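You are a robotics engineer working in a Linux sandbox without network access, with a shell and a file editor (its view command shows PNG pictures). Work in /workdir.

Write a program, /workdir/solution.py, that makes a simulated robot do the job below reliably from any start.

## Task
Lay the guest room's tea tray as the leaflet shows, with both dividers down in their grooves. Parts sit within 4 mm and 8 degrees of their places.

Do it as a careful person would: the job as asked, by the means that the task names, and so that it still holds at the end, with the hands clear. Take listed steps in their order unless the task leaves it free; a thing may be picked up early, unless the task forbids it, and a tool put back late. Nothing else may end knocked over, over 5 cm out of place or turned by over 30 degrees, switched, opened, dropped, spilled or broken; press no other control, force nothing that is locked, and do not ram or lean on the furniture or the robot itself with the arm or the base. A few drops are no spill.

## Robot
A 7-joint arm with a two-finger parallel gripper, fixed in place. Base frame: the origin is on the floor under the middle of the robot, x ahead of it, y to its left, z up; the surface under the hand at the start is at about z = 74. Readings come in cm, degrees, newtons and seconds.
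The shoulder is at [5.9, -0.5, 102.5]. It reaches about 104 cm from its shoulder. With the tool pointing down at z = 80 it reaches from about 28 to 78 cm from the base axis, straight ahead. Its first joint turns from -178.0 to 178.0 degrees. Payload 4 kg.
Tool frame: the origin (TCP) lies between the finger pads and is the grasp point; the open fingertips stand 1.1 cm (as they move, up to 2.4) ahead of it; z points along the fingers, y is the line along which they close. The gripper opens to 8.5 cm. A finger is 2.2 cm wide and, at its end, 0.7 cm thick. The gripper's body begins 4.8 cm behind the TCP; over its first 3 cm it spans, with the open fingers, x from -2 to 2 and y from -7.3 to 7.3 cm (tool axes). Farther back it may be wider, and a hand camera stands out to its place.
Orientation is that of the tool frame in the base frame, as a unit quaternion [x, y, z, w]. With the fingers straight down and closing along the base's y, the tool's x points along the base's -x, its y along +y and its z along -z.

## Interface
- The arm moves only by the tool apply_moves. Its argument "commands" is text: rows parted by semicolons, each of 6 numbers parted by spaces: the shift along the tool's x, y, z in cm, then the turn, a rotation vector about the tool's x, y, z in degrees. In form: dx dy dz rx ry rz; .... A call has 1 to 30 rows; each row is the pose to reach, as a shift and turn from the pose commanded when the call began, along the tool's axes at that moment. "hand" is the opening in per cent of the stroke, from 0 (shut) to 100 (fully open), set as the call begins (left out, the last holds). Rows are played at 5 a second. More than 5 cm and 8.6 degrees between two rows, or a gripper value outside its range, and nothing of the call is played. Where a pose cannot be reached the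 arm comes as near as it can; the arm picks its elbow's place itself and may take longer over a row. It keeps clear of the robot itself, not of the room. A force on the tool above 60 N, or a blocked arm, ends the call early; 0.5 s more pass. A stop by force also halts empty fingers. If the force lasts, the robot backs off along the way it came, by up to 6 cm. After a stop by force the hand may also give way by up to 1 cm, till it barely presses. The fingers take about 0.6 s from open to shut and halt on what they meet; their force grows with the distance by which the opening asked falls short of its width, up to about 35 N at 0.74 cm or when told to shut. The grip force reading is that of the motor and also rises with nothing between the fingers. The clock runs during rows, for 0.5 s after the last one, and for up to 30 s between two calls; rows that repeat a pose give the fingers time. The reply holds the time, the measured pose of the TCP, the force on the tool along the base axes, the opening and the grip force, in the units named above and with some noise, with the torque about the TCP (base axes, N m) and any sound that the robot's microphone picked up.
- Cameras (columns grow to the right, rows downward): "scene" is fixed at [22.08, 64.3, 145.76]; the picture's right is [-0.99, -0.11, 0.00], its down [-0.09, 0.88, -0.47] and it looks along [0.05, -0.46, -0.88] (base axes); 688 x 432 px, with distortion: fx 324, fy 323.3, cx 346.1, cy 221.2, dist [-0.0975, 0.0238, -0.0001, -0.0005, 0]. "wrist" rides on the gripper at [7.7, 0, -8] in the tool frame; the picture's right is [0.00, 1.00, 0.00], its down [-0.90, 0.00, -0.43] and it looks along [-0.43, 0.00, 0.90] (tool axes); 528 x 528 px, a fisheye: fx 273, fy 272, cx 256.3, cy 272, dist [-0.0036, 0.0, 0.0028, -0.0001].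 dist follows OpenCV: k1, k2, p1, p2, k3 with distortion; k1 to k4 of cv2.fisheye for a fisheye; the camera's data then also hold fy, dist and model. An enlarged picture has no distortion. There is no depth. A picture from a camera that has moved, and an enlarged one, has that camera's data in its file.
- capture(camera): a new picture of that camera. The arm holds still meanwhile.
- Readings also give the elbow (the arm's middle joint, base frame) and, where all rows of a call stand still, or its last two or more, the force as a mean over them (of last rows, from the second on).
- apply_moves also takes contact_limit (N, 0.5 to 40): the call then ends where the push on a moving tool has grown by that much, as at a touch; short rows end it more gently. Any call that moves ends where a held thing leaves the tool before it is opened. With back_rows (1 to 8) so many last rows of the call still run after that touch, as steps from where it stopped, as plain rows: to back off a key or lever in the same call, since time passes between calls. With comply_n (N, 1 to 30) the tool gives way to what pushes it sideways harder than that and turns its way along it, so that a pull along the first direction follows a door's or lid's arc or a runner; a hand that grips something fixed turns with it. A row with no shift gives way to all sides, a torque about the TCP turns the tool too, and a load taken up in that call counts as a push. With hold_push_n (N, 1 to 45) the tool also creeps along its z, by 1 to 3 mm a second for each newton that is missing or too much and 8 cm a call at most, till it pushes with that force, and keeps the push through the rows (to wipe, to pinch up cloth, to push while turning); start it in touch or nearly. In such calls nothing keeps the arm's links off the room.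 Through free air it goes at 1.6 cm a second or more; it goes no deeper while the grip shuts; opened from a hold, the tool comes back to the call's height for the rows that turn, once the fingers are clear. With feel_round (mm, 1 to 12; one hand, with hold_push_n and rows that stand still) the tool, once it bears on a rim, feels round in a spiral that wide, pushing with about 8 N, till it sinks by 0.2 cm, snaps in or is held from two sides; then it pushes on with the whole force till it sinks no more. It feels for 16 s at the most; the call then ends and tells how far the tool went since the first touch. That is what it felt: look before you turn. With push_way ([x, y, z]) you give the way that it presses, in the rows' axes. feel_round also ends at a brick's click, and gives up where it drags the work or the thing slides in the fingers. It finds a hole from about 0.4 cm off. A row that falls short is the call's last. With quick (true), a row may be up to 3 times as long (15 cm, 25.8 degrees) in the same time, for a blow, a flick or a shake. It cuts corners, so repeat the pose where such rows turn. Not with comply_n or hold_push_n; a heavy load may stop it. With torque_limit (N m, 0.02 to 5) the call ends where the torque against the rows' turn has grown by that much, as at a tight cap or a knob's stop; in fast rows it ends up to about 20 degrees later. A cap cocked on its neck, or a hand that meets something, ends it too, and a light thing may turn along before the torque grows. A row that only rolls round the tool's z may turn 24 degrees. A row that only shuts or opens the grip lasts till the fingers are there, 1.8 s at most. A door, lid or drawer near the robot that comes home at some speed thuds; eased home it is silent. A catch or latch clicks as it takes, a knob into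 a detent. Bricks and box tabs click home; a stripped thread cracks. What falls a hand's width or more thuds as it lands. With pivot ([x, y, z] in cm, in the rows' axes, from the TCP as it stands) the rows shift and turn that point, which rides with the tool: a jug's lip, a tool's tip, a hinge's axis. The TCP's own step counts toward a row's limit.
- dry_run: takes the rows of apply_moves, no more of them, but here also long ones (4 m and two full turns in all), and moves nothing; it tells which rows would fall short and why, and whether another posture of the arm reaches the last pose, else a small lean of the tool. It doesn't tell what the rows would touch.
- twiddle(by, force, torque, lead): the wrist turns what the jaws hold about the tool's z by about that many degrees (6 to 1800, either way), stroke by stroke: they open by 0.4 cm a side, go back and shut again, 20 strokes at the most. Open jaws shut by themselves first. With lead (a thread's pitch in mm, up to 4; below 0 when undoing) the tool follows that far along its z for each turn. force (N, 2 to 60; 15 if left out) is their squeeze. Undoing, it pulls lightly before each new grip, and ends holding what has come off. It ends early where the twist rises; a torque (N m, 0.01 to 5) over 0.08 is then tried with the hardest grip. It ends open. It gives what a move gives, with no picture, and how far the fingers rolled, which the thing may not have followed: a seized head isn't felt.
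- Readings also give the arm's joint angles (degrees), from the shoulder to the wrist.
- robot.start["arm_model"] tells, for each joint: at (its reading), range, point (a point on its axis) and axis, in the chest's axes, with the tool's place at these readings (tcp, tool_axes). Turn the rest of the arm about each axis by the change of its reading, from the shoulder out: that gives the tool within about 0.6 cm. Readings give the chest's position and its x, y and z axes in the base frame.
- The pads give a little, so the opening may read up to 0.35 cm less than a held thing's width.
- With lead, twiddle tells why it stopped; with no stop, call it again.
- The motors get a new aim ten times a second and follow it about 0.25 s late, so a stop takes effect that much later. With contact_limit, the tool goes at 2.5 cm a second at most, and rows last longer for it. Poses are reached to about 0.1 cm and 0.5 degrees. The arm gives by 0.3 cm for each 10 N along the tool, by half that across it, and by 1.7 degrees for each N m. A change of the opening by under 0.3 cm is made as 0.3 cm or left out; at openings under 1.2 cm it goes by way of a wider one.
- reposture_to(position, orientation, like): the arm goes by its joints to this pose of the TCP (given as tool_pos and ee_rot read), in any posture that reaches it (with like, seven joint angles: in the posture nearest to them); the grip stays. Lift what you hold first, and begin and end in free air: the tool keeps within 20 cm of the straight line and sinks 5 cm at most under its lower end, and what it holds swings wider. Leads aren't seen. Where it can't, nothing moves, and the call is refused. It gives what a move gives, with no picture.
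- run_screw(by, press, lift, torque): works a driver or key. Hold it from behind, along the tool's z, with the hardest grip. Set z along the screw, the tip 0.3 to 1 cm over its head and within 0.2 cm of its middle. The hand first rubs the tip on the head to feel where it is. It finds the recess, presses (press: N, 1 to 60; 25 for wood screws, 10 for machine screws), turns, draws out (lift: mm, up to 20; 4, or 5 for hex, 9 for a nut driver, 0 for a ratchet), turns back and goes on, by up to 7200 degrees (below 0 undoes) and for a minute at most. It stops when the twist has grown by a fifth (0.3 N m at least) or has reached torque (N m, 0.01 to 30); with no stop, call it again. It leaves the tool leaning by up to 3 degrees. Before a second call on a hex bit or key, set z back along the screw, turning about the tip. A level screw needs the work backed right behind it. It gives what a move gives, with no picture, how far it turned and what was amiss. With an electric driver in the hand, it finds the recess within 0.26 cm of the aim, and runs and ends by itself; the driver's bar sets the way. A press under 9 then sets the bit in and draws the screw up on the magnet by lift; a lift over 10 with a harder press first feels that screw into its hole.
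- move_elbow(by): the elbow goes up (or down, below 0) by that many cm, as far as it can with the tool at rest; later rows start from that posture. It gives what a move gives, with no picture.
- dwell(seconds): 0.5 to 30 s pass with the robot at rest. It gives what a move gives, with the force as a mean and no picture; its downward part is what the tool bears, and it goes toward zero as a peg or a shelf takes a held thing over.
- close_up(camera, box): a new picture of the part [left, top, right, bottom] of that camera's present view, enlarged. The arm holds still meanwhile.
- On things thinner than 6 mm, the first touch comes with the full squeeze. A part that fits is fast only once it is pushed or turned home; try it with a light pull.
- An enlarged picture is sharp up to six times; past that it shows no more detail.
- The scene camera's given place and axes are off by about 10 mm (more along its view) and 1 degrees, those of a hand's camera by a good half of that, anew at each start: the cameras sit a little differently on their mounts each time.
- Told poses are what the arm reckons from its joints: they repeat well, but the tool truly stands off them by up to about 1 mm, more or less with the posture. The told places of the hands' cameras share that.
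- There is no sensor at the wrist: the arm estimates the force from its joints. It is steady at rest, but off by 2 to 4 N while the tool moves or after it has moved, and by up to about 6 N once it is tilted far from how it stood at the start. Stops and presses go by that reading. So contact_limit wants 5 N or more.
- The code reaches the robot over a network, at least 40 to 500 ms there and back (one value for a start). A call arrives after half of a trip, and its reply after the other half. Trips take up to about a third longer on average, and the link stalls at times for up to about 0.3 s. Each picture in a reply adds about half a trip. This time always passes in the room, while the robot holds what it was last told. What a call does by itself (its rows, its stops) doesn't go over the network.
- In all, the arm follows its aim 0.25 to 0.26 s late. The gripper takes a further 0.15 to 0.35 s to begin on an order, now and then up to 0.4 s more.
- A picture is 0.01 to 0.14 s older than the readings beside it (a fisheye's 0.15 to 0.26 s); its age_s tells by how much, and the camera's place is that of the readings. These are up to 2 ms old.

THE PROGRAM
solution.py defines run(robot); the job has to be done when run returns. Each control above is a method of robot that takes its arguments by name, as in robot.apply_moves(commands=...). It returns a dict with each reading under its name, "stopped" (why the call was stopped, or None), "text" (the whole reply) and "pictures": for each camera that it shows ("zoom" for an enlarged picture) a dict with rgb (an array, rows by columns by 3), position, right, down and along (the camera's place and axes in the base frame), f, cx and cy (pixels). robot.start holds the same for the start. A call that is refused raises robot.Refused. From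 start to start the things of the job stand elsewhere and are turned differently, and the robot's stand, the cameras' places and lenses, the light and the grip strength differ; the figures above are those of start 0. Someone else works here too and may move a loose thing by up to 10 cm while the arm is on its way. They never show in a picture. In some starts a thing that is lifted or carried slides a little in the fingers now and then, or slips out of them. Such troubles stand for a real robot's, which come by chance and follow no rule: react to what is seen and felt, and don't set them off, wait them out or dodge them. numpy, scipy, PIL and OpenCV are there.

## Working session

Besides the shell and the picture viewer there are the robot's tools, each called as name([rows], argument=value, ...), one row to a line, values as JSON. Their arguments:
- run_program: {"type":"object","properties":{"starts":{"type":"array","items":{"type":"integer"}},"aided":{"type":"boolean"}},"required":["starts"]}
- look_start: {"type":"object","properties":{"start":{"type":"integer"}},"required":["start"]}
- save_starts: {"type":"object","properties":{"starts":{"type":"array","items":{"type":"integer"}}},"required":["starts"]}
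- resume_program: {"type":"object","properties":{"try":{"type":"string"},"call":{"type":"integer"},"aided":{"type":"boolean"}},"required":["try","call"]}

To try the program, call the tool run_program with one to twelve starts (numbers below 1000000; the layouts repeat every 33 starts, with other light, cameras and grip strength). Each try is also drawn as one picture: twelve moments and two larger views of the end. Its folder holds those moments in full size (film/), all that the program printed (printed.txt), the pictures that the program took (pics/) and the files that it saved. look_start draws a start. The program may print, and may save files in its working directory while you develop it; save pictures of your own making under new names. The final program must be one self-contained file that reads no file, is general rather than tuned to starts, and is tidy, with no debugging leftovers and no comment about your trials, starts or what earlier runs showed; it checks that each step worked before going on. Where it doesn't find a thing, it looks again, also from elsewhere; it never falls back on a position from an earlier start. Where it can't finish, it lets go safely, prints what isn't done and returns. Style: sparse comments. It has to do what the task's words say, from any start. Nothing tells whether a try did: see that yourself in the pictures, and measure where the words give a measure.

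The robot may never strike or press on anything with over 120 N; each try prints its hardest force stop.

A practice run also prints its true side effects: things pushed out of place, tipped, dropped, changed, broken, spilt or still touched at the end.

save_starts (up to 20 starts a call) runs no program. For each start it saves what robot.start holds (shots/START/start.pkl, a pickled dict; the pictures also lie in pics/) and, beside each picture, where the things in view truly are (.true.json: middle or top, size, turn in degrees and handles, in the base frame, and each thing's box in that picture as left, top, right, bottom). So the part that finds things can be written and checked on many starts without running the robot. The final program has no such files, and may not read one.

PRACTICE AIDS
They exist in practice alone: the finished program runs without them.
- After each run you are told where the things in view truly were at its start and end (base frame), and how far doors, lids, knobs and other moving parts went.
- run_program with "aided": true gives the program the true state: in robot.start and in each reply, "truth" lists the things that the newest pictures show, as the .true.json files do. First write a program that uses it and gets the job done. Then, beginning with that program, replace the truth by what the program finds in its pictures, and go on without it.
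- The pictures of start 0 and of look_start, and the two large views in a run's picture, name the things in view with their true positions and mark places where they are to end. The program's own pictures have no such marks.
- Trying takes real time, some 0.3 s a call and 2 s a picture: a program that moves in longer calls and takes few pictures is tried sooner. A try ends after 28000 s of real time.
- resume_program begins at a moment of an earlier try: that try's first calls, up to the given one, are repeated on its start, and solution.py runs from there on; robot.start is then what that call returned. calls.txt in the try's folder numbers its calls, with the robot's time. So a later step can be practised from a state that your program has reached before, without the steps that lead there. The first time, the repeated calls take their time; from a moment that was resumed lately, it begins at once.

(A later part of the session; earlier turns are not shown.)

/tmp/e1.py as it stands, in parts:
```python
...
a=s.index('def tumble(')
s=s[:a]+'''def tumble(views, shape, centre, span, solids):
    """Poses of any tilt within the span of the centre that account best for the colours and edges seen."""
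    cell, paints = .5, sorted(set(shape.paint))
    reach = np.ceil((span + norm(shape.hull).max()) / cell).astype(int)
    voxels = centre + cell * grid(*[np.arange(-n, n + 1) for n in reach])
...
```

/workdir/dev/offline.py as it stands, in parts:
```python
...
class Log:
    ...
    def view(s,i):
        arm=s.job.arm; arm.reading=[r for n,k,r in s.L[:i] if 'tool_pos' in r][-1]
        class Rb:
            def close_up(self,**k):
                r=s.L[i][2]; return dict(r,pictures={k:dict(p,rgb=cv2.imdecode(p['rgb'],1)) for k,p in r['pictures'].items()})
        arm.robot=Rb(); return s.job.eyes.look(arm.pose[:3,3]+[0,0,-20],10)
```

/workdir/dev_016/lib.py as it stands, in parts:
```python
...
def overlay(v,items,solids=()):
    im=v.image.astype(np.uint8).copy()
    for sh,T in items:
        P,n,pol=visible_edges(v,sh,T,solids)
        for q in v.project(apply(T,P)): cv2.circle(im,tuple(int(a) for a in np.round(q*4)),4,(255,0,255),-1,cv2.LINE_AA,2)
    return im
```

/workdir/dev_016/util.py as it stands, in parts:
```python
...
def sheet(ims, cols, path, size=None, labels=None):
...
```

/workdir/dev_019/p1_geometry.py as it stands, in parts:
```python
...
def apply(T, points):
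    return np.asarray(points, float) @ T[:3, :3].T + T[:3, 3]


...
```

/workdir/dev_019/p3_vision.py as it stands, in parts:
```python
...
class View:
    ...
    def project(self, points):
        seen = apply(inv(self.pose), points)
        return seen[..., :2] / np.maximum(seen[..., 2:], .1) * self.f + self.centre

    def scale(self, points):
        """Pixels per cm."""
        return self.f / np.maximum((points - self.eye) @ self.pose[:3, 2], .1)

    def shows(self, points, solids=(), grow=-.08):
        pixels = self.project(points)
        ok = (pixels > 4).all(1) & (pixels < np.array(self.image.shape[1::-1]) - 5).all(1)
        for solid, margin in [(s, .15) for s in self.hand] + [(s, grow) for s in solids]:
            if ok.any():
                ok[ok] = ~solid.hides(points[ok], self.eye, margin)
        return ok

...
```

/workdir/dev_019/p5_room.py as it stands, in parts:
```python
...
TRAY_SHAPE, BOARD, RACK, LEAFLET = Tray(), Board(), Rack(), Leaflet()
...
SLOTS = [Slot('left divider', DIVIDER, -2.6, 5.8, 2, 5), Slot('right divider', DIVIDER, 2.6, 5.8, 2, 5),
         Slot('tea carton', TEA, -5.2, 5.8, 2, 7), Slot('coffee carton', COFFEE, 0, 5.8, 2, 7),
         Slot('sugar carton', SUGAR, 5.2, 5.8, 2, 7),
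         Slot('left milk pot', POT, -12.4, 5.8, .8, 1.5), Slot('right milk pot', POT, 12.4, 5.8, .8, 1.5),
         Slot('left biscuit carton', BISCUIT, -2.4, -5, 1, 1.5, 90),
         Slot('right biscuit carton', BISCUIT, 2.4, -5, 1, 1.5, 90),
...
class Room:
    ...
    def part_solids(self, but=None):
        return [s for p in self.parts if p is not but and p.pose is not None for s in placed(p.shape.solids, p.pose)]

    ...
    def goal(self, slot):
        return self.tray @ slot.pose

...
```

run_program(starts=[83,85,87,71,79,84,76,75,86])

```text
start 83: the program ran to its end; ended at 504 s after 250 calls; force stops 0; side effects: none; picture: runs/019_start83/film.png
truly, at the start (base frame, cm): divider middle [32.7, 57.1, 78.0], turned -45.0 degrees; small cup middle [24.7, 62.1, 78.1], turned 103.0 degrees; milk pot middle [21.1, 42.6, 76.2], turned -113.0 degrees; biscuit carton middle [8.8, 51.2, 75.8], turned 139.0 degrees; divider middle [35.2, 54.6, 78.0], turned -45.0 degrees; small cup middle [71.0, 18.7, 78.1], turned -164.0 degrees; milk pot middle [49.9, 10.3, 76.2], turned -45.0 degrees; biscuit carton middle [52.3, 5.6, 75.8], turned -139.0 degrees; tea stick carton middle [63.4, 9.3, 79.3], turned -144.0 degrees; coffee stick carton middle [35.9, 72.0, 75.7], turned -101.0 degrees; sugar stick carton middle [58.3, 14.6, 79.3], turned 178.0 degrees; blue work board middle [42.8, 32.9, 75.4], turned -45.0 degrees; tea tray middle [44.5, 34.6, 77.4], turned -45.0 degrees
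truly, at the end (base frame, cm): divider middle [50.4, 36.9, 79.4], turned -45.0 degrees; small cup middle [32.9, 39.5, 79.2], turned 135.0 degrees; milk pot middle [39.9, 47.5, 77.0], turned -138.0 degrees; biscuit carton middle [39.3, 32.8, 76.8], turned 44.0 degrees; divider middle [46.8, 40.6, 79.4], turned -45.0 degrees; small cup middle [49.4, 23.0, 79.2], turned -45.0 degrees; milk pot middle [57.3, 30.0, 77.0], turned -28.0 degrees; biscuit carton middle [42.8, 29.3, 76.8], turned -135.0 degrees; tea stick carton middle [45.0, 42.5, 81.3], turned -45.0 degrees; coffee stick carton middle [48.7, 38.7, 81.3], turned 135.0 degrees; sugar stick carton middle [52.4, 35.0, 81.3], turned 135.0 degrees; tea tray middle [44.5, 34.6, 77.4], turned -45.0 degrees; blue work board middle [42.8, 32.9, 75.4], turned -45.0 degrees; tea tray leaflet middle [66.6, 57.8, 87.3], turned -48.0 degrees; towel middle [87.7, 25.0, 76.4], its own corners [[92.1, 35.2, 74.3], [97.0, 25.0, 74.3], [89.3, 12.7, 76.9], [81.5, 33.0, 74.5]], 24% lying open
250   504 *** The tray is laid.

start 85: the program ran to its end; ended at 645 s after 265 calls; force stops 0; side effects: none; picture: runs/019_start85/film.png
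truly, at the start (base frame, cm): divider middle [36.2, 60.7, 78.0], turned -45.0 degrees; small cup middle [22.8, 50.8, 78.1], turned -9.0 degrees; milk pot middle [48.2, 57.8, 76.2], turned -157.0 degrees; biscuit carton middle [27.3, 33.5, 75.8], turned -98.0 degrees; divider middle [38.7, 58.1, 78.0], turned -45.0 degrees; small cup middle [72.6, 26.9, 78.1], turned -95.0 degrees; milk pot middle [56.3, 12.7, 76.2], turned -46.0 degrees; biscuit carton middle [64.6, 5.6, 75.8], turned -119.0 degrees; tea stick carton middle [67.0, 12.3, 79.3], turned -139.0 degrees; coffee stick carton middle [39.8, 76.2, 75.7], turned 45.0 degrees; sugar stick carton middle [60.0, 18.0, 79.3], turned 72.0 degrees
truly, at the end (base frame, cm): divider middle [53.9, 40.5, 79.4], turned -45.0 degrees; small cup middle [36.4, 43.0, 79.2], turned 135.0 degrees; milk pot middle [43.3, 51.0, 77.0], turned -161.0 degrees; biscuit carton middle [42.9, 36.4, 76.8], turned -135.0 degrees; divider middle [50.4, 44.2, 79.4], turned -45.0 degrees; small cup middle [52.9, 26.6, 79.2], turned -45.0 degrees; milk pot middle [61.0, 33.5, 77.0], turned -31.0 degrees; biscuit carton middle [46.3, 33.0, 76.8], turned -135.0 degrees; tea stick carton middle [48.5, 46.0, 81.3], turned -45.0 degrees; coffee stick carton middle [52.2, 42.3, 81.3], turned 135.0 degrees; sugar stick carton middle [55.9, 38.5, 81.3], turned 135.0 degrees; tea tray middle [48.1, 38.2, 77.4], turned -45.0 degrees; blue work board middle [46.3, 36.4, 75.4], turned -45.0 degrees; tea tray leaflet middle [72.8, 55.0, 87.3], turned -45.0 degrees; towel middle [91.2, 28.6, 76.4], its own corners [[95.6, 38.7, 74.3], [100.6, 28.6, 74.3], [92.8, 16.3, 76.9], [85.1, 36.6, 74.5]], 24% lying open
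 84   220 *** coffee carton: the coffee carton is no longer there
265   644 *** The tray is laid.

start 87: the program ran to its end; ended at 468 s after 237 calls; force stops 0; side effects: none; picture: runs/019_start87/film.png
truly, at the start (base frame, cm): divider middle [32.7, 50.1, 78.0], turned -45.0 degrees; small cup middle [40.5, 7.5, 78.1], turned -4.0 degrees; milk pot middle [13.6, 55.5, 75.7], turned 170.0 degrees; biscuit carton middle [15.4, 43.1, 75.8], turned -75.0 degrees; divider middle [35.2, 47.5, 78.0], turned -45.0 degrees; small cup middle [64.0, 9.2, 78.1], turned 46.0 degrees; milk pot middle [48.3, -0.1, 76.2], turned 175.0 degrees; biscuit carton middle [55.0, -5.9, 75.8], turned 167.0 degrees; tea stick carton middle [69.8, 3.7, 79.3], turned -30.0 degrees; coffee stick carton middle [25.8, 44.2, 79.3], turned -68.0 degrees; sugar stick carton middle [58.1, 1.6, 79.3], turned 27.0 degrees; tea tray middle [44.5, 27.6, 77.4], turned -45.0 degrees; blue work board middle [42.8, 25.8, 75.4], turned -45.0 degrees; tea tray leaflet middle [59.2, 55.6, 87.3], turned -37.0 degrees
truly, at the end (base frame, cm): divider middle [50.5, 29.9, 79.4], turned -45.0 degrees; small cup middle [32.9, 32.5, 79.2], turned 135.0 degrees; milk pot middle [39.8, 40.4, 77.0], turned -22.0 degrees; biscuit carton middle [39.4, 25.8, 76.8], turned -134.0 degrees; divider middle [46.8, 33.5, 79.4], turned -45.0 degrees; small cup middle [49.3, 16.0, 79.2], turned -45.0 degrees; milk pot middle [57.4, 22.8, 77.0], turned -171.0 degrees; biscuit carton middle [42.7, 22.4, 76.8], turned -135.0 degrees; tea stick carton middle [45.0, 35.3, 81.3], turned -45.0 degrees; coffee stick carton middle [48.7, 31.8, 81.3], turned -45.0 degrees; sugar stick carton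 middle [52.3, 28.2, 81.3], turned 135.0 degrees; tea tray middle [44.5, 27.6, 77.4], turned -45.0 degrees; blue work board middle [42.8, 25.8, 75.4], turned -45.0 degrees; tea tray leaflet middle [59.2, 55.6, 87.3], turned -37.0 degrees; towel middle [87.7, 18.0, 76.4], its own corners [[92.1, 28.1, 74.3], [97.0, 17.9, 74.3], [89.3, 5.6, 76.9], [81.5, 26.0, 74.5]], 24% lying open
237   467 *** The tray is laid.

start 71: the program ran to its end; ended at 527 s after 273 calls; force stops 0; side effects: none; picture: runs/019_start71/film.png
truly, at the start (base frame, cm): divider middle [39.7, 50.1, 78.0], turned -45.0 degrees; small cup middle [30.8, 21.8, 78.1], turned -12.0 degrees; milk pot middle [27.4, 55.9, 76.2], turned 135.0 degrees; biscuit carton middle [18.1, 39.0, 75.8], turned -70.0 degrees; divider middle [42.3, 47.5, 78.0], turned -45.0 degrees; small cup middle [75.5, 14.2, 78.1], turned -11.0 degrees; milk pot middle [56.9, 3.2, 76.2], turned -45.0 degrees; biscuit carton middle [68.7, -2.5, 75.8], turned -24.0 degrees; tea stick carton middle [72.8, 4.2, 79.3], turned -49.0 degrees; coffee stick carton middle [28.1, 67.0, 75.7], turned 115.0 degrees; sugar stick carton middle [64.1, 7.1, 79.3], turned 47.0 degrees; blue work board middle [49.9, 25.8, 75.4], turned -45.0 degrees; tea tray middle [51.6, 27.6, 77.4], turned -45.0 degrees
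truly, at the end (base frame, cm): divider middle [57.5, 29.8, 79.4], turned -45.0 degrees; small cup middle [39.9, 32.5, 79.2], turned 135.0 degrees; milk pot middle [46.9, 40.4, 77.0], turned 113.0 degrees; biscuit carton middle [46.3, 25.7, 76.8], turned -135.0 degrees; divider middle [53.9, 33.5, 79.4], turned -45.0 degrees; small cup middle [56.5, 16.1, 79.2], turned -45.0 degrees; milk pot middle [64.6, 22.8, 77.0], turned -30.0 degrees; biscuit carton middle [49.8, 22.3, 76.8], turned 46.0 degrees; tea stick carton middle [52.0, 35.4, 81.3], turned -45.0 degrees; coffee stick carton middle [55.7, 31.6, 81.3], turned -45.0 degrees; sugar stick carton middle [59.4, 28.1, 81.3], turned 135.0 degrees; tea tray middle [51.6, 27.6, 77.4], turned -45.0 degrees; blue work board middle [49.9, 25.8, 75.4], turned -45.0 degrees; tea tray leaflet middle [70.2, 53.7, 87.3], turned -31.0 degrees; towel middle [94.8, 18.0, 76.4], its own corners [[99.2, 28.1, 74.3], [104.1, 17.9, 74.3], [96.3, 5.6, 76.9], [88.6, 26.0, 74.5]], 24% lying open
203   398 *** right biscuit carton: the biscuit carton slipped out
273   527 *** The tray is laid.

start 79: the program ran to its end; ended at 572 s after 252 calls; force stops 0; side effects: none; picture: runs/019_start79/film.png
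truly, at the start (base frame, cm): divider middle [39.7, 57.1, 78.0], turned -45.0 degrees; small cup middle [24.3, 44.3, 78.1], turned 32.0 degrees; milk pot middle [22.8, 57.4, 76.2], turned 126.0 degrees; biscuit carton middle [15.2, 54.4, 75.6], turned -96.0 degrees; divider middle [42.3, 54.6, 78.0], turned -45.0 degrees; small cup middle [77.5, 19.8, 78.1], turned -87.0 degrees; milk pot middle [56.9, 10.3, 76.2], turned -45.0 degrees; biscuit carton middle [61.9, 2.5, 75.8], turned -102.0 degrees; tea stick carton middle [70.7, 4.7, 79.3], turned 15.0 degrees; coffee stick carton middle [33.7, 51.8, 79.3], turned -136.0 degrees; sugar stick carton middle [64.0, 16.6, 79.3], turned -39.0 degrees; blue work board middle [49.9, 32.9, 75.4], turned -45.0 degrees; tea tray middle [51.6, 34.6, 77.4], turned -45.0 degrees
truly, at the end (base frame, cm): divider middle [57.6, 37.0, 79.4], turned -45.0 degrees; small cup middle [40.0, 39.5, 79.2], turned 135.0 degrees; milk pot middle [47.0, 47.6, 77.0], turned 108.0 degrees; biscuit carton middle [46.4, 32.8, 76.8], turned -135.0 degrees; divider middle [53.9, 40.6, 79.4], turned -45.0 degrees; small cup middle [56.4, 23.0, 79.2], turned -45.0 degrees; milk pot middle [64.5, 30.1, 77.0], turned -27.0 degrees; biscuit carton middle [49.7, 29.5, 76.8], turned -135.0 degrees; tea stick carton middle [52.0, 42.4, 81.3], turned 135.0 degrees; coffee stick carton middle [55.8, 38.8, 81.3], turned 135.0 degrees; sugar stick carton middle [59.5, 35.0, 81.3], turned -45.0 degrees; tea tray middle [51.6, 34.6, 77.4], turned -45.0 degrees; blue work board middle [49.9, 32.9, 75.4], turned -45.0 degrees; tea tray leaflet middle [71.8, 59.6, 87.3], turned -47.0 degrees; towel middle [94.8, 25.0, 76.4], its own corners [[99.2, 35.2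, 74.3], [104.1, 25.0, 74.3], [96.3, 12.7, 76.9], [88.6, 33.0, 74.5]], 24% lying open
125   296 *** left milk pot: the tray is not where it was
252   571 *** The tray is laid.

start 84: the program ran to its end; ended at 612 s after 290 calls; force stops 0; side effects: none; picture: runs/019_start84/film.png
truly, at the start (base frame, cm): divider middle [39.7, 64.2, 78.0], turned -45.0 degrees; small cup middle [45.5, 26.2, 78.1], turned -46.0 degrees; milk pot middle [11.9, 58.8, 75.7], turned 17.0 degrees; biscuit carton middle [30.5, 40.4, 75.8], turned 1.0 degrees; divider middle [42.3, 61.7, 78.0], turned -45.0 degrees; small cup middle [79.9, 27.3, 78.1], turned -28.0 degrees; milk pot middle [58.1, 14.3, 76.2], turned 124.0 degrees; biscuit carton middle [66.0, 8.5, 75.8], turned 42.0 degrees; tea stick carton middle [71.0, 13.0, 79.3], turned -119.0 degrees; coffee stick carton middle [49.6, 62.5, 79.3], turned -126.0 degrees; sugar stick carton middle [67.4, 24.3, 79.3], turned -110.0 degrees; blue work board middle [49.9, 40.0, 75.4], turned -45.0 degrees; tea tray middle [51.6, 41.7, 77.4], turned -45.0 degrees
truly, at the end (base frame, cm): divider middle [57.6, 44.0, 79.4], turned -45.0 degrees; small cup middle [39.9, 46.6, 79.2], turned 135.0 degrees; milk pot middle [47.0, 54.5, 77.0], turned -12.0 degrees; biscuit carton middle [46.5, 39.8, 76.8], turned 45.0 degrees; divider middle [54.0, 47.7, 79.4], turned -46.0 degrees; small cup middle [56.4, 30.0, 79.2], turned -45.0 degrees; milk pot middle [64.5, 37.1, 77.0], turned 159.0 degrees; biscuit carton middle [49.8, 36.4, 76.8], turned 46.0 degrees; tea stick carton middle [52.1, 49.5, 81.3], turned -45.0 degrees; coffee stick carton middle [55.7, 45.8, 81.3], turned 135.0 degrees; sugar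 stick carton middle [59.4, 42.2, 81.3], turned -45.0 degrees; tea tray middle [51.6, 41.7, 77.4], turned -45.0 degrees; blue work board middle [49.9, 40.0, 75.4], turned -45.0 degrees; tea tray leaflet middle [66.7, 68.4, 87.3], turned -40.0 degrees; towel middle [94.8, 32.1, 76.4], its own corners [[99.2, 42.3, 74.3], [104.1, 32.1, 74.3], [96.3, 19.8, 76.9], [88.6, 40.1, 74.5]], 24% lying open
 60   139 *** tea carton: something has been moved
162   379 *** right milk pot: the milk pot is no longer there
179   410 *** right milk pot: the milk pot slipped out
290   612 *** The tray is laid.

start 76: the program ran to its end; ended at 465 s after 234 calls; force stops 0; side effects: none; picture: runs/019_start76/film.png
truly, at the start (base frame, cm): divider middle [46.8, 57.1, 78.0], turned -45.0 degrees; small cup middle [32.6, 41.4, 78.1], turned -13.0 degrees; milk pot middle [41.9, 28.7, 76.2], turned -128.0 degrees; biscuit carton middle [25.0, 55.9, 75.8], turned -127.0 degrees; divider middle [49.4, 54.6, 78.0], turned -45.0 degrees; small cup middle [88.3, 17.0, 78.1], turned -108.0 degrees; milk pot middle [66.6, 10.6, 76.2], turned 22.0 degrees; biscuit carton middle [74.9, 4.3, 75.8], turned -7.0 degrees; tea stick carton middle [78.3, 12.4, 79.3], turned -72.0 degrees; coffee stick carton middle [42.1, 48.4, 79.3], turned 149.0 degrees; sugar stick carton middle [71.1, 16.6, 79.3], turned -39.0 degrees
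truly, at the end (base frame, cm): divider middle [64.7, 37.0, 79.4], turned -45.0 degrees; small cup middle [47.1, 39.5, 79.2], turned 135.0 degrees; milk pot middle [54.0, 47.6, 77.0], turned -115.0 degrees; biscuit carton middle [53.5, 32.9, 76.8], turned -135.0 degrees; divider middle [61.0, 40.7, 79.4], turned -45.0 degrees; small cup middle [63.5, 23.1, 79.2], turned -47.0 degrees; milk pot middle [71.5, 29.9, 77.0], turned 39.0 degrees; biscuit carton middle [56.9, 29.5, 76.8], turned 45.0 degrees; tea stick carton middle [59.2, 42.5, 81.3], turned -45.0 degrees; coffee stick carton middle [62.8, 38.7, 81.3], turned 135.0 degrees; sugar stick carton middle [66.6, 35.0, 81.3], turned -45.0 degrees; tea tray middle [58.7, 34.6, 77.4], turned -45.0 degrees; blue work board middle [56.9, 32.9, 75.4], turned -45.0 degrees; tea tray leaflet middle [77.4, 60.6, 87.3], turned -38.0 degrees; towel middle [101.8, 25.0, 76.4], its own corners [[106.2, 35.2, 74.3], [111.2, 25.0, 74.3], [103.4, 12.7, 76.9], [95.7, 33.0, 74.5]], 24% lying open
234   465 *** The tray is laid.

start 75: the program ran to its end; ended at 508 s after 236 calls; force stops 0; side effects: none; picture: runs/019_start75/film.png
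truly, at the start (base frame, cm): divider middle [43.3, 60.7, 78.0], turned -45.0 degrees; small cup middle [27.5, 39.6, 78.1], turned -154.0 degrees; milk pot middle [38.7, 33.3, 76.2], turned 150.0 degrees; biscuit carton middle [32.8, 58.5, 75.8], turned 63.0 degrees; divider middle [45.8, 58.1, 78.0], turned -45.0 degrees; small cup middle [74.5, 25.9, 78.1], turned 34.0 degrees; milk pot middle [60.5, 13.8, 76.2], turned -45.0 degrees; biscuit carton middle [85.1, 19.9, 75.8], turned -126.0 degrees; tea stick carton middle [70.1, 14.1, 79.3], turned -31.0 degrees; coffee stick carton middle [41.0, 69.7, 79.3], turned 39.0 degrees; sugar stick carton middle [62.9, 7.5, 79.3], turned -11.0 degrees; blue work board middle [53.4, 36.4, 75.4], turned -45.0 degrees; tea tray middle [55.2, 38.2, 77.4], turned -45.0 degrees
truly, at the end (base frame, cm): divider middle [61.1, 40.6, 79.4], turned -45.0 degrees; small cup middle [43.5, 43.1, 79.2], turned 135.0 degrees; milk pot middle [50.5, 51.1, 77.0], turned 146.0 degrees; biscuit carton middle [49.9, 36.3, 76.8], turned 46.0 degrees; divider middle [57.5, 44.1, 79.4], turned -45.0 degrees; small cup middle [59.9, 26.5, 79.2], turned -45.0 degrees; milk pot middle [68.0, 33.5, 77.0], turned -29.0 degrees; biscuit carton middle [53.3, 32.9, 76.8], turned -135.0 degrees; tea stick carton middle [55.6, 45.9, 81.3], turned -45.0 degrees; coffee stick carton middle [59.2, 42.2, 81.3], turned -45.0 degrees; sugar stick carton middle [62.9, 38.5, 81.3], turned -45.0 degrees; tea tray middle [55.2, 38.2, 77.4], turned -45.0 degrees; blue work board middle [53.4, 36.4, 75.4], turned -45.0 degrees; tea tray leaflet middle [70.9, 62.6, 87.3], turned -51.0 degrees; towel middle [98.3, 28.6, 76.4], its own corners [[102.7, 38.7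, 74.3], [107.6, 28.6, 74.3], [99.9, 16.3, 76.9], [92.1, 36.6, 74.5]], 24% lying open
236   507 *** The tray is laid.

start 86: the program ran to its end; ended at 451 s after 236 calls; force stops 0; side effects: none; picture: runs/019_start86/film.png
truly, at the start (base frame, cm): divider middle [39.7, 50.1, 78.0], turned -45.0 degrees; small cup middle [40.6, 11.7, 78.1], turned 122.0 degrees; milk pot middle [29.0, 45.1, 76.2], turned -134.0 degrees; biscuit carton middle [14.7, 43.1, 75.8], turned -52.0 degrees; divider middle [42.3, 47.5, 78.0], turned -45.0 degrees; small cup middle [76.5, 9.4, 78.1], turned 149.0 degrees; milk pot middle [59.5, 0.6, 76.2], turned -149.0 degrees; biscuit carton middle [63.5, -6.2, 75.8], turned -72.0 degrees; tea stick carton middle [71.1, 0.7, 79.3], turned 10.0 degrees; coffee stick carton middle [31.3, 60.3, 79.3], turned 109.0 degrees; sugar stick carton middle [63.3, 6.7, 79.3], turned -111.0 degrees; tea tray middle [51.6, 27.6, 77.4], turned -45.0 degrees; blue work board middle [49.9, 25.8, 75.4], turned -45.0 degrees; tea tray leaflet middle [73.4, 49.1, 87.3], turned -56.0 degrees
truly, at the end (base frame, cm): divider middle [57.7, 29.9, 79.4], turned -45.0 degrees; small cup middle [40.1, 32.4, 79.2], turned 135.0 degrees; milk pot middle [47.1, 40.4, 77.0], turned -159.0 degrees; biscuit carton middle [46.4, 25.8, 76.8], turned -135.0 degrees; divider middle [53.9, 33.5, 79.4], turned -45.0 degrees; small cup middle [56.3, 16.0, 79.2], turned -45.0 degrees; milk pot middle [64.5, 22.9, 77.0], turned -132.0 degrees; biscuit carton middle [49.8, 22.3, 76.8], turned 45.0 degrees; tea stick carton middle [52.0, 35.4, 81.3], turned 135.0 degrees; coffee stick carton middle [55.7, 31.7, 81.3], turned 135.0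 degrees; sugar stick carton middle [59.3, 28.0, 81.3], turned -45.0 degrees; tea tray middle [51.6, 27.6, 77.4], turned -45.0 degrees; blue work board middle [49.9, 25.8, 75.4], turned -45.0 degrees; tea tray leaflet middle [73.4, 49.1, 87.3], turned -56.0 degrees; towel middle [94.8, 18.0, 76.4], its own corners [[99.2, 28.1, 74.3], [104.1, 17.9, 74.3], [96.3, 5.6, 76.9], [88.6, 26.0, 74.5]], 24% lying open
236   451 *** The tray is laid.
```

```bash
cd /workdir; grep -h leaflet runs/019_*/trace.txt; for s in 85 79 84 71; do echo == $s; grep -B5 -A9 '\*\*\*' runs/019_start$s/trace.txt | head -n -7 | cut -c1-170; done; ls runs/019_start83
```

```text
 13    24 leaflet 1 [-3.25 24.66 -0.90 | 0.0 -0.0 13.6] 0.89/142
 13    26 leaflet 1 [-7.07 21.27 -0.90 | 0.0 0.0 -5.6] 0.90/142
 13    24 leaflet 1 [-4.55 24.55 -0.90 | 0.0 -0.0 6.5] 0.90/142
 13    28 leaflet 1 [-3.57 24.77 -0.90 | 0.0 0.0 -1.6] 0.90/142
 13    24 leaflet 1 [-1.24 25.03 -0.90 | -0.0 -0.0 -3.3] 0.85/142
 13    24 leaflet 1 [-7.44 22.69 -0.90 | 0.0 -0.0 5.8] 0.82/142
 15    37 leaflet 1 [5.32 22.36 -0.90 | 0.0 -0.0 -0.0] 0.86/142
 13    22 leaflet 1 [-1.98 23.65 -0.90 | 0.0 0.0 -11.3] 0.88/142
 13    23 leaflet 1 [-8.49 23.21 -0.90 | 0.0 0.0 7.9] 0.88/142
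== 85
 73   192  lowered 0.05 [-0.02 -0.03 0.05 | 0.1 0.0 -0.1] [0.9, -1.5, 1.6]
 79   202  INSPECT tea carton OK [0.02 -0.04 0.00 | -0.0 0.0 179.3] 0.88/308 tray [0.02 -0.02 0.02 | 0.0 0.0 0.1] 0.87/551
 81   206  plan none 0.2s
 81   206  plan coffee carton cost 167/6 w 4.6 gap 0.90 lean 30 30 twist -25 118 to [-33.00 0.50 1.71 | 16.7 90.0 -118.3] 7.0s
 84   220  refit coffee carton None 0.01/118
 84   220 *** coffee carton: the coffee carton is no longer there
 91   238  search coffee carton [-23.36 23.14 0.81 | 142.0 90.0 -114.0] 0.89 0.99 3.9s
 93   246  plan none 0.1s
 93   246  plan coffee carton cost 212/11 w 4.6 gap 0.45 lean 30 30 twist -1 118 to [-33.00 0.50 1.71 | 16.7 90.0 -118.3] 7.9s
 96   260  refit coffee carton [-23.35 23.15 0.81 | 144.1 90.0 -111.9] 0.87/118
 99   267  picked open 4.55 force 6.7 inhand [-0.00 0.00 -0.02 | 0.2 0.0 -0.0]
101   274  inhand [0.12 0.06 -0.04 | 0.2 0.0 -0.0] 0.72 F 6.6 0.5s
102   276  lined [0.07 -0.07 -0.01 | 0.0 0.1 -0.1] tray [0.04 -0.02 0.00 | 0.0 0.0 0.1] 0.83/53
104   281  lowered -0.08 [0.08 -0.02 -0.04 | -0.5 -0.2 0.4] [3.3, -0.8, -0.3]
108   288  plan coffee carton cost 103/6 w 4.6 gap 0.90 lean 30 60 twist 91 116 to [0.00 5.80 6.40 | 0.0 0.0 180.0] 0.2s
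== 79
117   275  plan milk pot cost 0/0 w 3.8 gap 0.90 lean 0 0 twist -84 -84 to [-12.40 5.80 2.05 | 0.0 0.0 20.0] 0.7s
120   284  refit milk pot [-36.54 -4.30 1.24 | 0.0 -0.0 45.1] 0.88/79
123   291  picked open 3.8 force 18.9 inhand [0.05 -0.01 0.01 | -0.1 0.1 0.3]
125   296  inhand [0.08 0.01 -0.02 | -0.4 -1.3 0.3] 0.83 F 17.3 0.1s
125   296 tray None 0.23/25
125   296 *** left milk pot: the tray is not where it was
127   301  inhand [0.07 0.06 -0.03 | -0.1 0.1 0.3] 0.88 F 17.6 0.1s
128   303  lined [0.03 0.04 0.10 | 0.1 -0.0 -0.0] tray None 0.23/25
130   307  lowered -0.04 [0.03 0.02 -0.04 | -0.3 0.0 -0.0] [0.2, 1.7, 0.3]
134   313  plan milk pot cost 0/0 w 3.8 gap 0.90 lean 0 0 twist -63 -64 to [-12.40 5.80 2.05 | 0.0 0.0 20.0] 0.5s
137   319  refit milk pot [-36.46 -4.28 1.25 | 0.0 -0.0 45.5] 0.87/79
140   326  picked open 3.73 force 18.3 inhand [0.04 0.01 0.03 | -0.3 -0.3 -0.0]
142   330  inhand [0.02 0.05 0.08 | 0.0 -1.2 -0.0] 0.87 F 18.3 0.1s
143   332  lined [0.03 -0.02 0.01 | 0.1 -0.1 0.1] tray [-0.01 0.03 0.07 | -0.0 -0.0 0.1] 0.57/66
145   337  lowered -0.09 [-0.02 0.04 0.26 | -0.0 -0.1 -0.4] [-0.3, 1.4, -0.7]
== 84
 49   119  inhand [0.00 -0.06 0.08 | -0.2 -0.1 0.2] 0.77 F 19.2 0.1s
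 50   120  lined [-0.03 -0.05 0.03 | -0.2 -0.2 0.2] tray [0.08 0.06 -0.06 | 0.4 -0.2 -0.0] 0.64/248
 52   125  lowered -0.03 [-0.01 -0.00 0.68 | -0.1 -0.2 -0.3] [0.5, 0.7, 0.0]
 58   135  INSPECT right divider OK [-0.00 -0.02 -0.00 | 0.0 -0.0 179.9] 0.82/176 tray [-0.02 -0.02 0.01 | -0.0 -0.0 -0.1] 0.87/571
 60   139  refit milk pot None 0.32/56
 60   139 *** tea carton: something has been moved
 67   153  search milk pot None False 25.2s
 73   187  search milk pot None False 1.3s
 73   187  search milk pot [-39.84 -15.81 1.22 | -4.2 -0.1 44.8] 0.76 0.52 11.3s
 75   204  plan tea carton cost 2/0 w 4.6 gap 0.90 lean 0 0 twist 49 88 to [-5.20 5.80 6.40 | 0.0 0.0 180.0] 0.2s
 78   211  refit tea carton [33.98 -6.66 4.40 | 0.0 0.0 105.6] 0.91/177
 81   216  picked open 4.55 force 7.3 inhand [0.05 0.00 0.05 | -0.1 -0.2 0.1]
 84   224  inhand [0.04 0.04 -0.00 | -0.1 -0.2 0.1] 0.90 F 7.0 0.1s
 85   226  lined [0.05 0.06 -0.02 | 0.3 -0.3 0.1] tray [-0.01 -0.03 0.01 | -0.1 -0.0 -0.0] 0.84/254
 87   233  lowered 0.01 [0.02 0.06 0.01 | 0.1 -0.0 0.1] [0.5, -0.2, 0.5]
--
149   357  lined [-0.02 0.01 0.03 | 0.1 0.0 -0.3] tray [-0.03 -0.06 0.08 | -0.0 -0.0 -0.1] 0.83/98
151   361  lowered -0.07 [0.00 0.01 0.38 | -0.3 -0.2 0.1] [-0.1, -0.1, 0.4]
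157   370  INSPECT left milk pot OK [0.04 0.00 0.00 | -0.0 0.0 20.0] 0.93/126 tray [-0.03 -0.02 0.01 | 0.0 0.0 -0.1] 0.82/249
159   374  plan milk pot cost 0/0 w 3.8 gap 0.90 lean 0 0 twist -65 -67 to [12.40 5.80 2.05 | 0.0 0.0 60.0] 0.6s
162   379  refit milk pot None 0.07/78
162   379 *** right milk pot: the milk pot is no longer there
169   393  search milk pot [29.19 -10.74 1.25 | 0.0 0.0 45.0] 0.85 0.77 0.5s
171   396  plan milk pot cost 0/0 w 3.8 gap 0.90 lean 0 0 twist 97 93 to [12.40 5.80 2.05 | 0.0 0.0 60.0] 0.3s
174   400  refit milk pot [29.17 -10.73 1.25 | 0.0 0.0 44.9] 0.91/79
177   406  picked open 3.8 force 17.5 inhand [0.01 -0.02 -0.04 | -0.1 -0.2 -0.0]
178   406    STOP stopped in row 9: the held thing left the tool; the commande [0.2, 0.4, 0.0] 0.1 3.48
179   410 *** right milk pot: the milk pot slipped out
186   423  search milk pot [24.26 -5.37 1.25 | -0.0 0.0 45.0] 0.89 0.81 0.6s
188   426  plan milk pot cost 0/0 w 3.8 gap 0.90 lean 0 0 twist -89 -87 to [12.40 5.80 2.05 | 0.0 0.0 60.0] 0.5s
191   430  refit milk pot [24.26 -5.37 1.25 | 0.0 0.0 45.1] 0.84/78
194   436  picked open 3.71 force 18.5 inhand [-0.01 0.03 0.03 | 0.1 -0.1 -0.1]
196   440  inhand [0.04 0.04 0.14 | 0.1 -0.1 -0.1] 0.82 F 18.4 0.1s
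197   441  lined [0.01 -0.06 -0.01 | 0.0 -0.2 -0.0] tray [0.05 0.05 0.03 | -0.1 0.0 -0.1] 0.63/125
199   445  lowered 0.23 [0.01 0.05 0.63 | -0.1 0.1 -0.0] [0.1, -1.3, 4.6]
205   455  INSPECT right milk pot OK [-0.04 0.01 0.00 | -0.0 -0.0 60.0] 0.92/124 tray [-0.06 -0.01 0.00 | 0.0 -0.0 -0.1] 0.78/228
207   460  plan biscuit carton cost 2/0 w 3.0 gap 0.90 lean 0 0 twist -58 0 to [-2.40 -5.00 1.90 | 0.0 0.0 90.0] 0.1s
== 71
193   381  INSPECT left biscuit carton OK [-0.03 0.06 -0.00 | -0.0 0.0 179.9] 0.90/194 tray [-0.01 0.03 0.01 | -0.0 0.0 0.0] 0.84/331
195   384  plan biscuit carton cost 22/0 w 3.0 gap 0.90 lean 0 0 twist -22 18 to [2.40 -5.00 1.90 | 0.0 0.0 90.0] 0.1s
198   389  refit biscuit carton [33.37 -9.17 0.90 | 0.0 0.0 20.9] 0.85/104
201   394  picked open 2.96 force 8.0 inhand [-0.03 0.00 0.01 | -0.1 0.1 0.1]
202   394    STOP stopped in row 10: the held thing left the tool; the command [1.8, -2.7, -0.1] 0.1 2.74
203   398 *** right biscuit carton: the biscuit carton slipped out
210   413  search biscuit carton [26.12 -8.25 0.91 | 0.0 0.0 37.0] 0.88 0.69 0.8s
212   416  plan biscuit carton cost 22/0 w 3.0 gap 0.90 lean 0 0 twist -11 18 to [2.40 -5.00 1.90 | 0.0 0.0 90.0] 0.1s
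215   421  refit biscuit carton [26.12 -8.25 0.91 | 0.0 0.0 37.0] 0.91/104
218   427  picked open 2.96 force 7.9 inhand [-0.04 0.00 -0.02 | -0.0 0.1 -0.0]
220   431  inhand [-0.08 0.05 -0.07 | -0.6 1.8 -0.5] 0.84 F 7.2 0.1s
221   432  lined [0.03 -0.08 0.06 | -0.0 -0.0 0.2] tray [-0.01 0.03 0.10 | -0.0 -0.1 -0.1] 0.83/95
223   436  lowered -0.05 [-0.03 0.01 0.30 | -0.0 -0.0 -0.3] [0.3, -0.4, -1.2]
229   445  INSPECT right biscuit carton OK [0.00 0.00 -0.00 | -0.0 0.0 0.5] 0.92/194 tray [-0.03 -0.00 0.01 | -0.0 -0.0 0.0] 0.77/311
231   448  plan cup cost 6/0 w 5.7 gap 0.90 lean 0 0 twist -56 94 to [-9.80 -4.80 4.30 | 0.0 0.0 180.0] 0.2s
calls.txt
film
film.png
log.pkl
pics
printed.txt
solution.py
trace.txt
```

```bash
cd /workdir; grep -n 'pot' runs/019_start84/trace.txt | cut -c1-170 | head -14; head -16 runs/019_start85/trace.txt | cut -c1-150; python3 - <<'E'
import sys; sys.path.insert(0,'/workdir/dev')
from offline import *
g=Log('019_start84'); r=g.room
ims=[];lab=[]
c=apply(r.tray,(-40,-16,1))
for k in list(range(0,145)):
    if g.L[k][0]!='close_up': continue
    v=g.view(k)
    if not v.shows(c[None])[0]: continue
    p=v.project(c); s=v.scale(c)*5
    ims.append(cv2.getRectSubPix(v.image,(int(2*s),int(2*s)),(float(p[0]),float(p[1])))); lab.append(str(k))
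g=Log('019_start79'); r=g.room
for p,s in zip(r.parts[:5],SLOTS): p.pose=r.goal(s)
ims=ims[:10]; lab=lab[:10]
for k in (125,142):
    v=g.view(k); ims.append(overlay(v,[(TRAY_SHAPE,r.tray)],r.part_solids())); lab.append('79:%d'%k)
sheet(ims,4,'/tmp/a.png',480,lab)
E
```

```text
8: 19    34  search milk pot [24.01 -14.85 1.25 | 0.0 0.0 44.9] 0.88 0.81 0.7s
9: 19    34  search milk pot None False 1.2s
14: 19    34  search milk pot [23.65 -24.61 1.28 | 176.7 0.2 -135.0] 0.56 0.96 10.7s
30: 60   139  refit milk pot None 0.32/56
32: 67   153  search milk pot None False 25.2s
33: 73   187  search milk pot None False 1.3s
34: 73   187  search milk pot [-39.84 -15.81 1.22 | -4.2 -0.1 44.8] 0.76 0.52 11.3s
56:133   323  plan milk pot cost 8/8 w 3.8 gap 0.90 lean 0 0 twist -95 -88 to [-12.40 5.80 2.05 | 0.0 0.0 20.0] 0.5s
57:136   331  refit milk pot [-40.37 -16.05 0.40 | -8.9 -5.2 44.8] 0.55/81
58:136   331  plan milk pot cost 10/0 w 3.8 gap 0.90 lean 10 0 twist 82 92 to [-12.40 5.80 2.05 | 0.0 0.0 20.0] 0.3s
59:140   340  refit milk pot [-40.23 -16.05 0.85 | -18.8 -17.9 49.2] 0.85/61
60:140   340  plan milk pot cost 18/0 w 3.8 gap 0.90 lean 19 7 twist 60 75 to [-12.40 5.80 2.05 | 0.0 0.0 20.0] 0.3s
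61:143   344  refit milk pot [-40.24 -16.05 0.85 | -18.7 -17.6 49.2] 0.87/68
66:157   370  INSPECT left milk pot OK [0.04 0.00 0.00 | -0.0 0.0 20.0] 0.93/126 tray [-0.03 -0.02 0.01 | 0.0 0.0 -0.1] 0.82/249
  5    14  UNTANGLE [175.4, -55.6, 92.1, 70.3, 56.6, 99.3, 109.3] [31.0, 14.6, 0.7, 78.5, -0.2, 86.9, 0.3]
 15    37 leaflet 1 [5.32 22.36 -0.90 | 0.0 -0.0 -0.0] 0.86/142
 21    49  search rack [-22.52 7.48 0.00 | -0.0 -0.0 180.0] 0.85 0.93 0.5s
 21    49  search divider [-24.33 7.49 3.10 | 0.0 -0.0 180.0] 0.91 0.72 0.9s
 21    49  search divider [-20.72 7.51 3.10 | 0.0 0.0 180.0] 0.89 0.77 0.8s
 21    49  search tea carton [31.72 -4.89 4.40 | -0.0 -0.0 86.0] 0.91 0.99 0.7s
 21    49  search coffee carton None False 1.6s
 21    49  search sugar carton [22.71 -5.89 4.40 | 0.0 0.0 117.0] 0.84 0.75 2.5s
 21    49  search milk pot [-13.81 13.95 1.25 | 0.0 0.0 45.0] 0.86 0.87 0.8s
 21    49  search milk pot [23.68 -12.23 0.98 | 2.7 3.3 45.1] 0.91 0.86 0.8s
 21    49  search biscuit carton [34.73 -11.40 0.90 | -0.0 -0.0 -73.6] 0.91 0.85 0.9s
 21    49  search biscuit carton [-11.45 -17.99 0.91 | -0.0 -0.0 -52.0] 0.90 0.84 1.1s
 21    49  search cup [24.12 10.85 3.20 | -0.0 -0.0 -49.4] 0.87 0.99 1.2s
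 21    49  search cup [-28.28 -10.00 3.21 | -0.0 0.0 36.1] 0.84 0.99 1.1s
 21    49  search coffee carton [-32.74 21.07 0.81 | 138.4 90.0 -131.6] 0.89 0.99 3.8s
 21    49 setup [48.11 38.23 74.89 | 0.0 -0.0 -45.0] mount [0.36 -0.08 -0.91 | -0.3 0.4 -0.1] board [-0.00 -2.50 0.00 | -0.0 0.0 -0.0] rack [-22.52 7.
```

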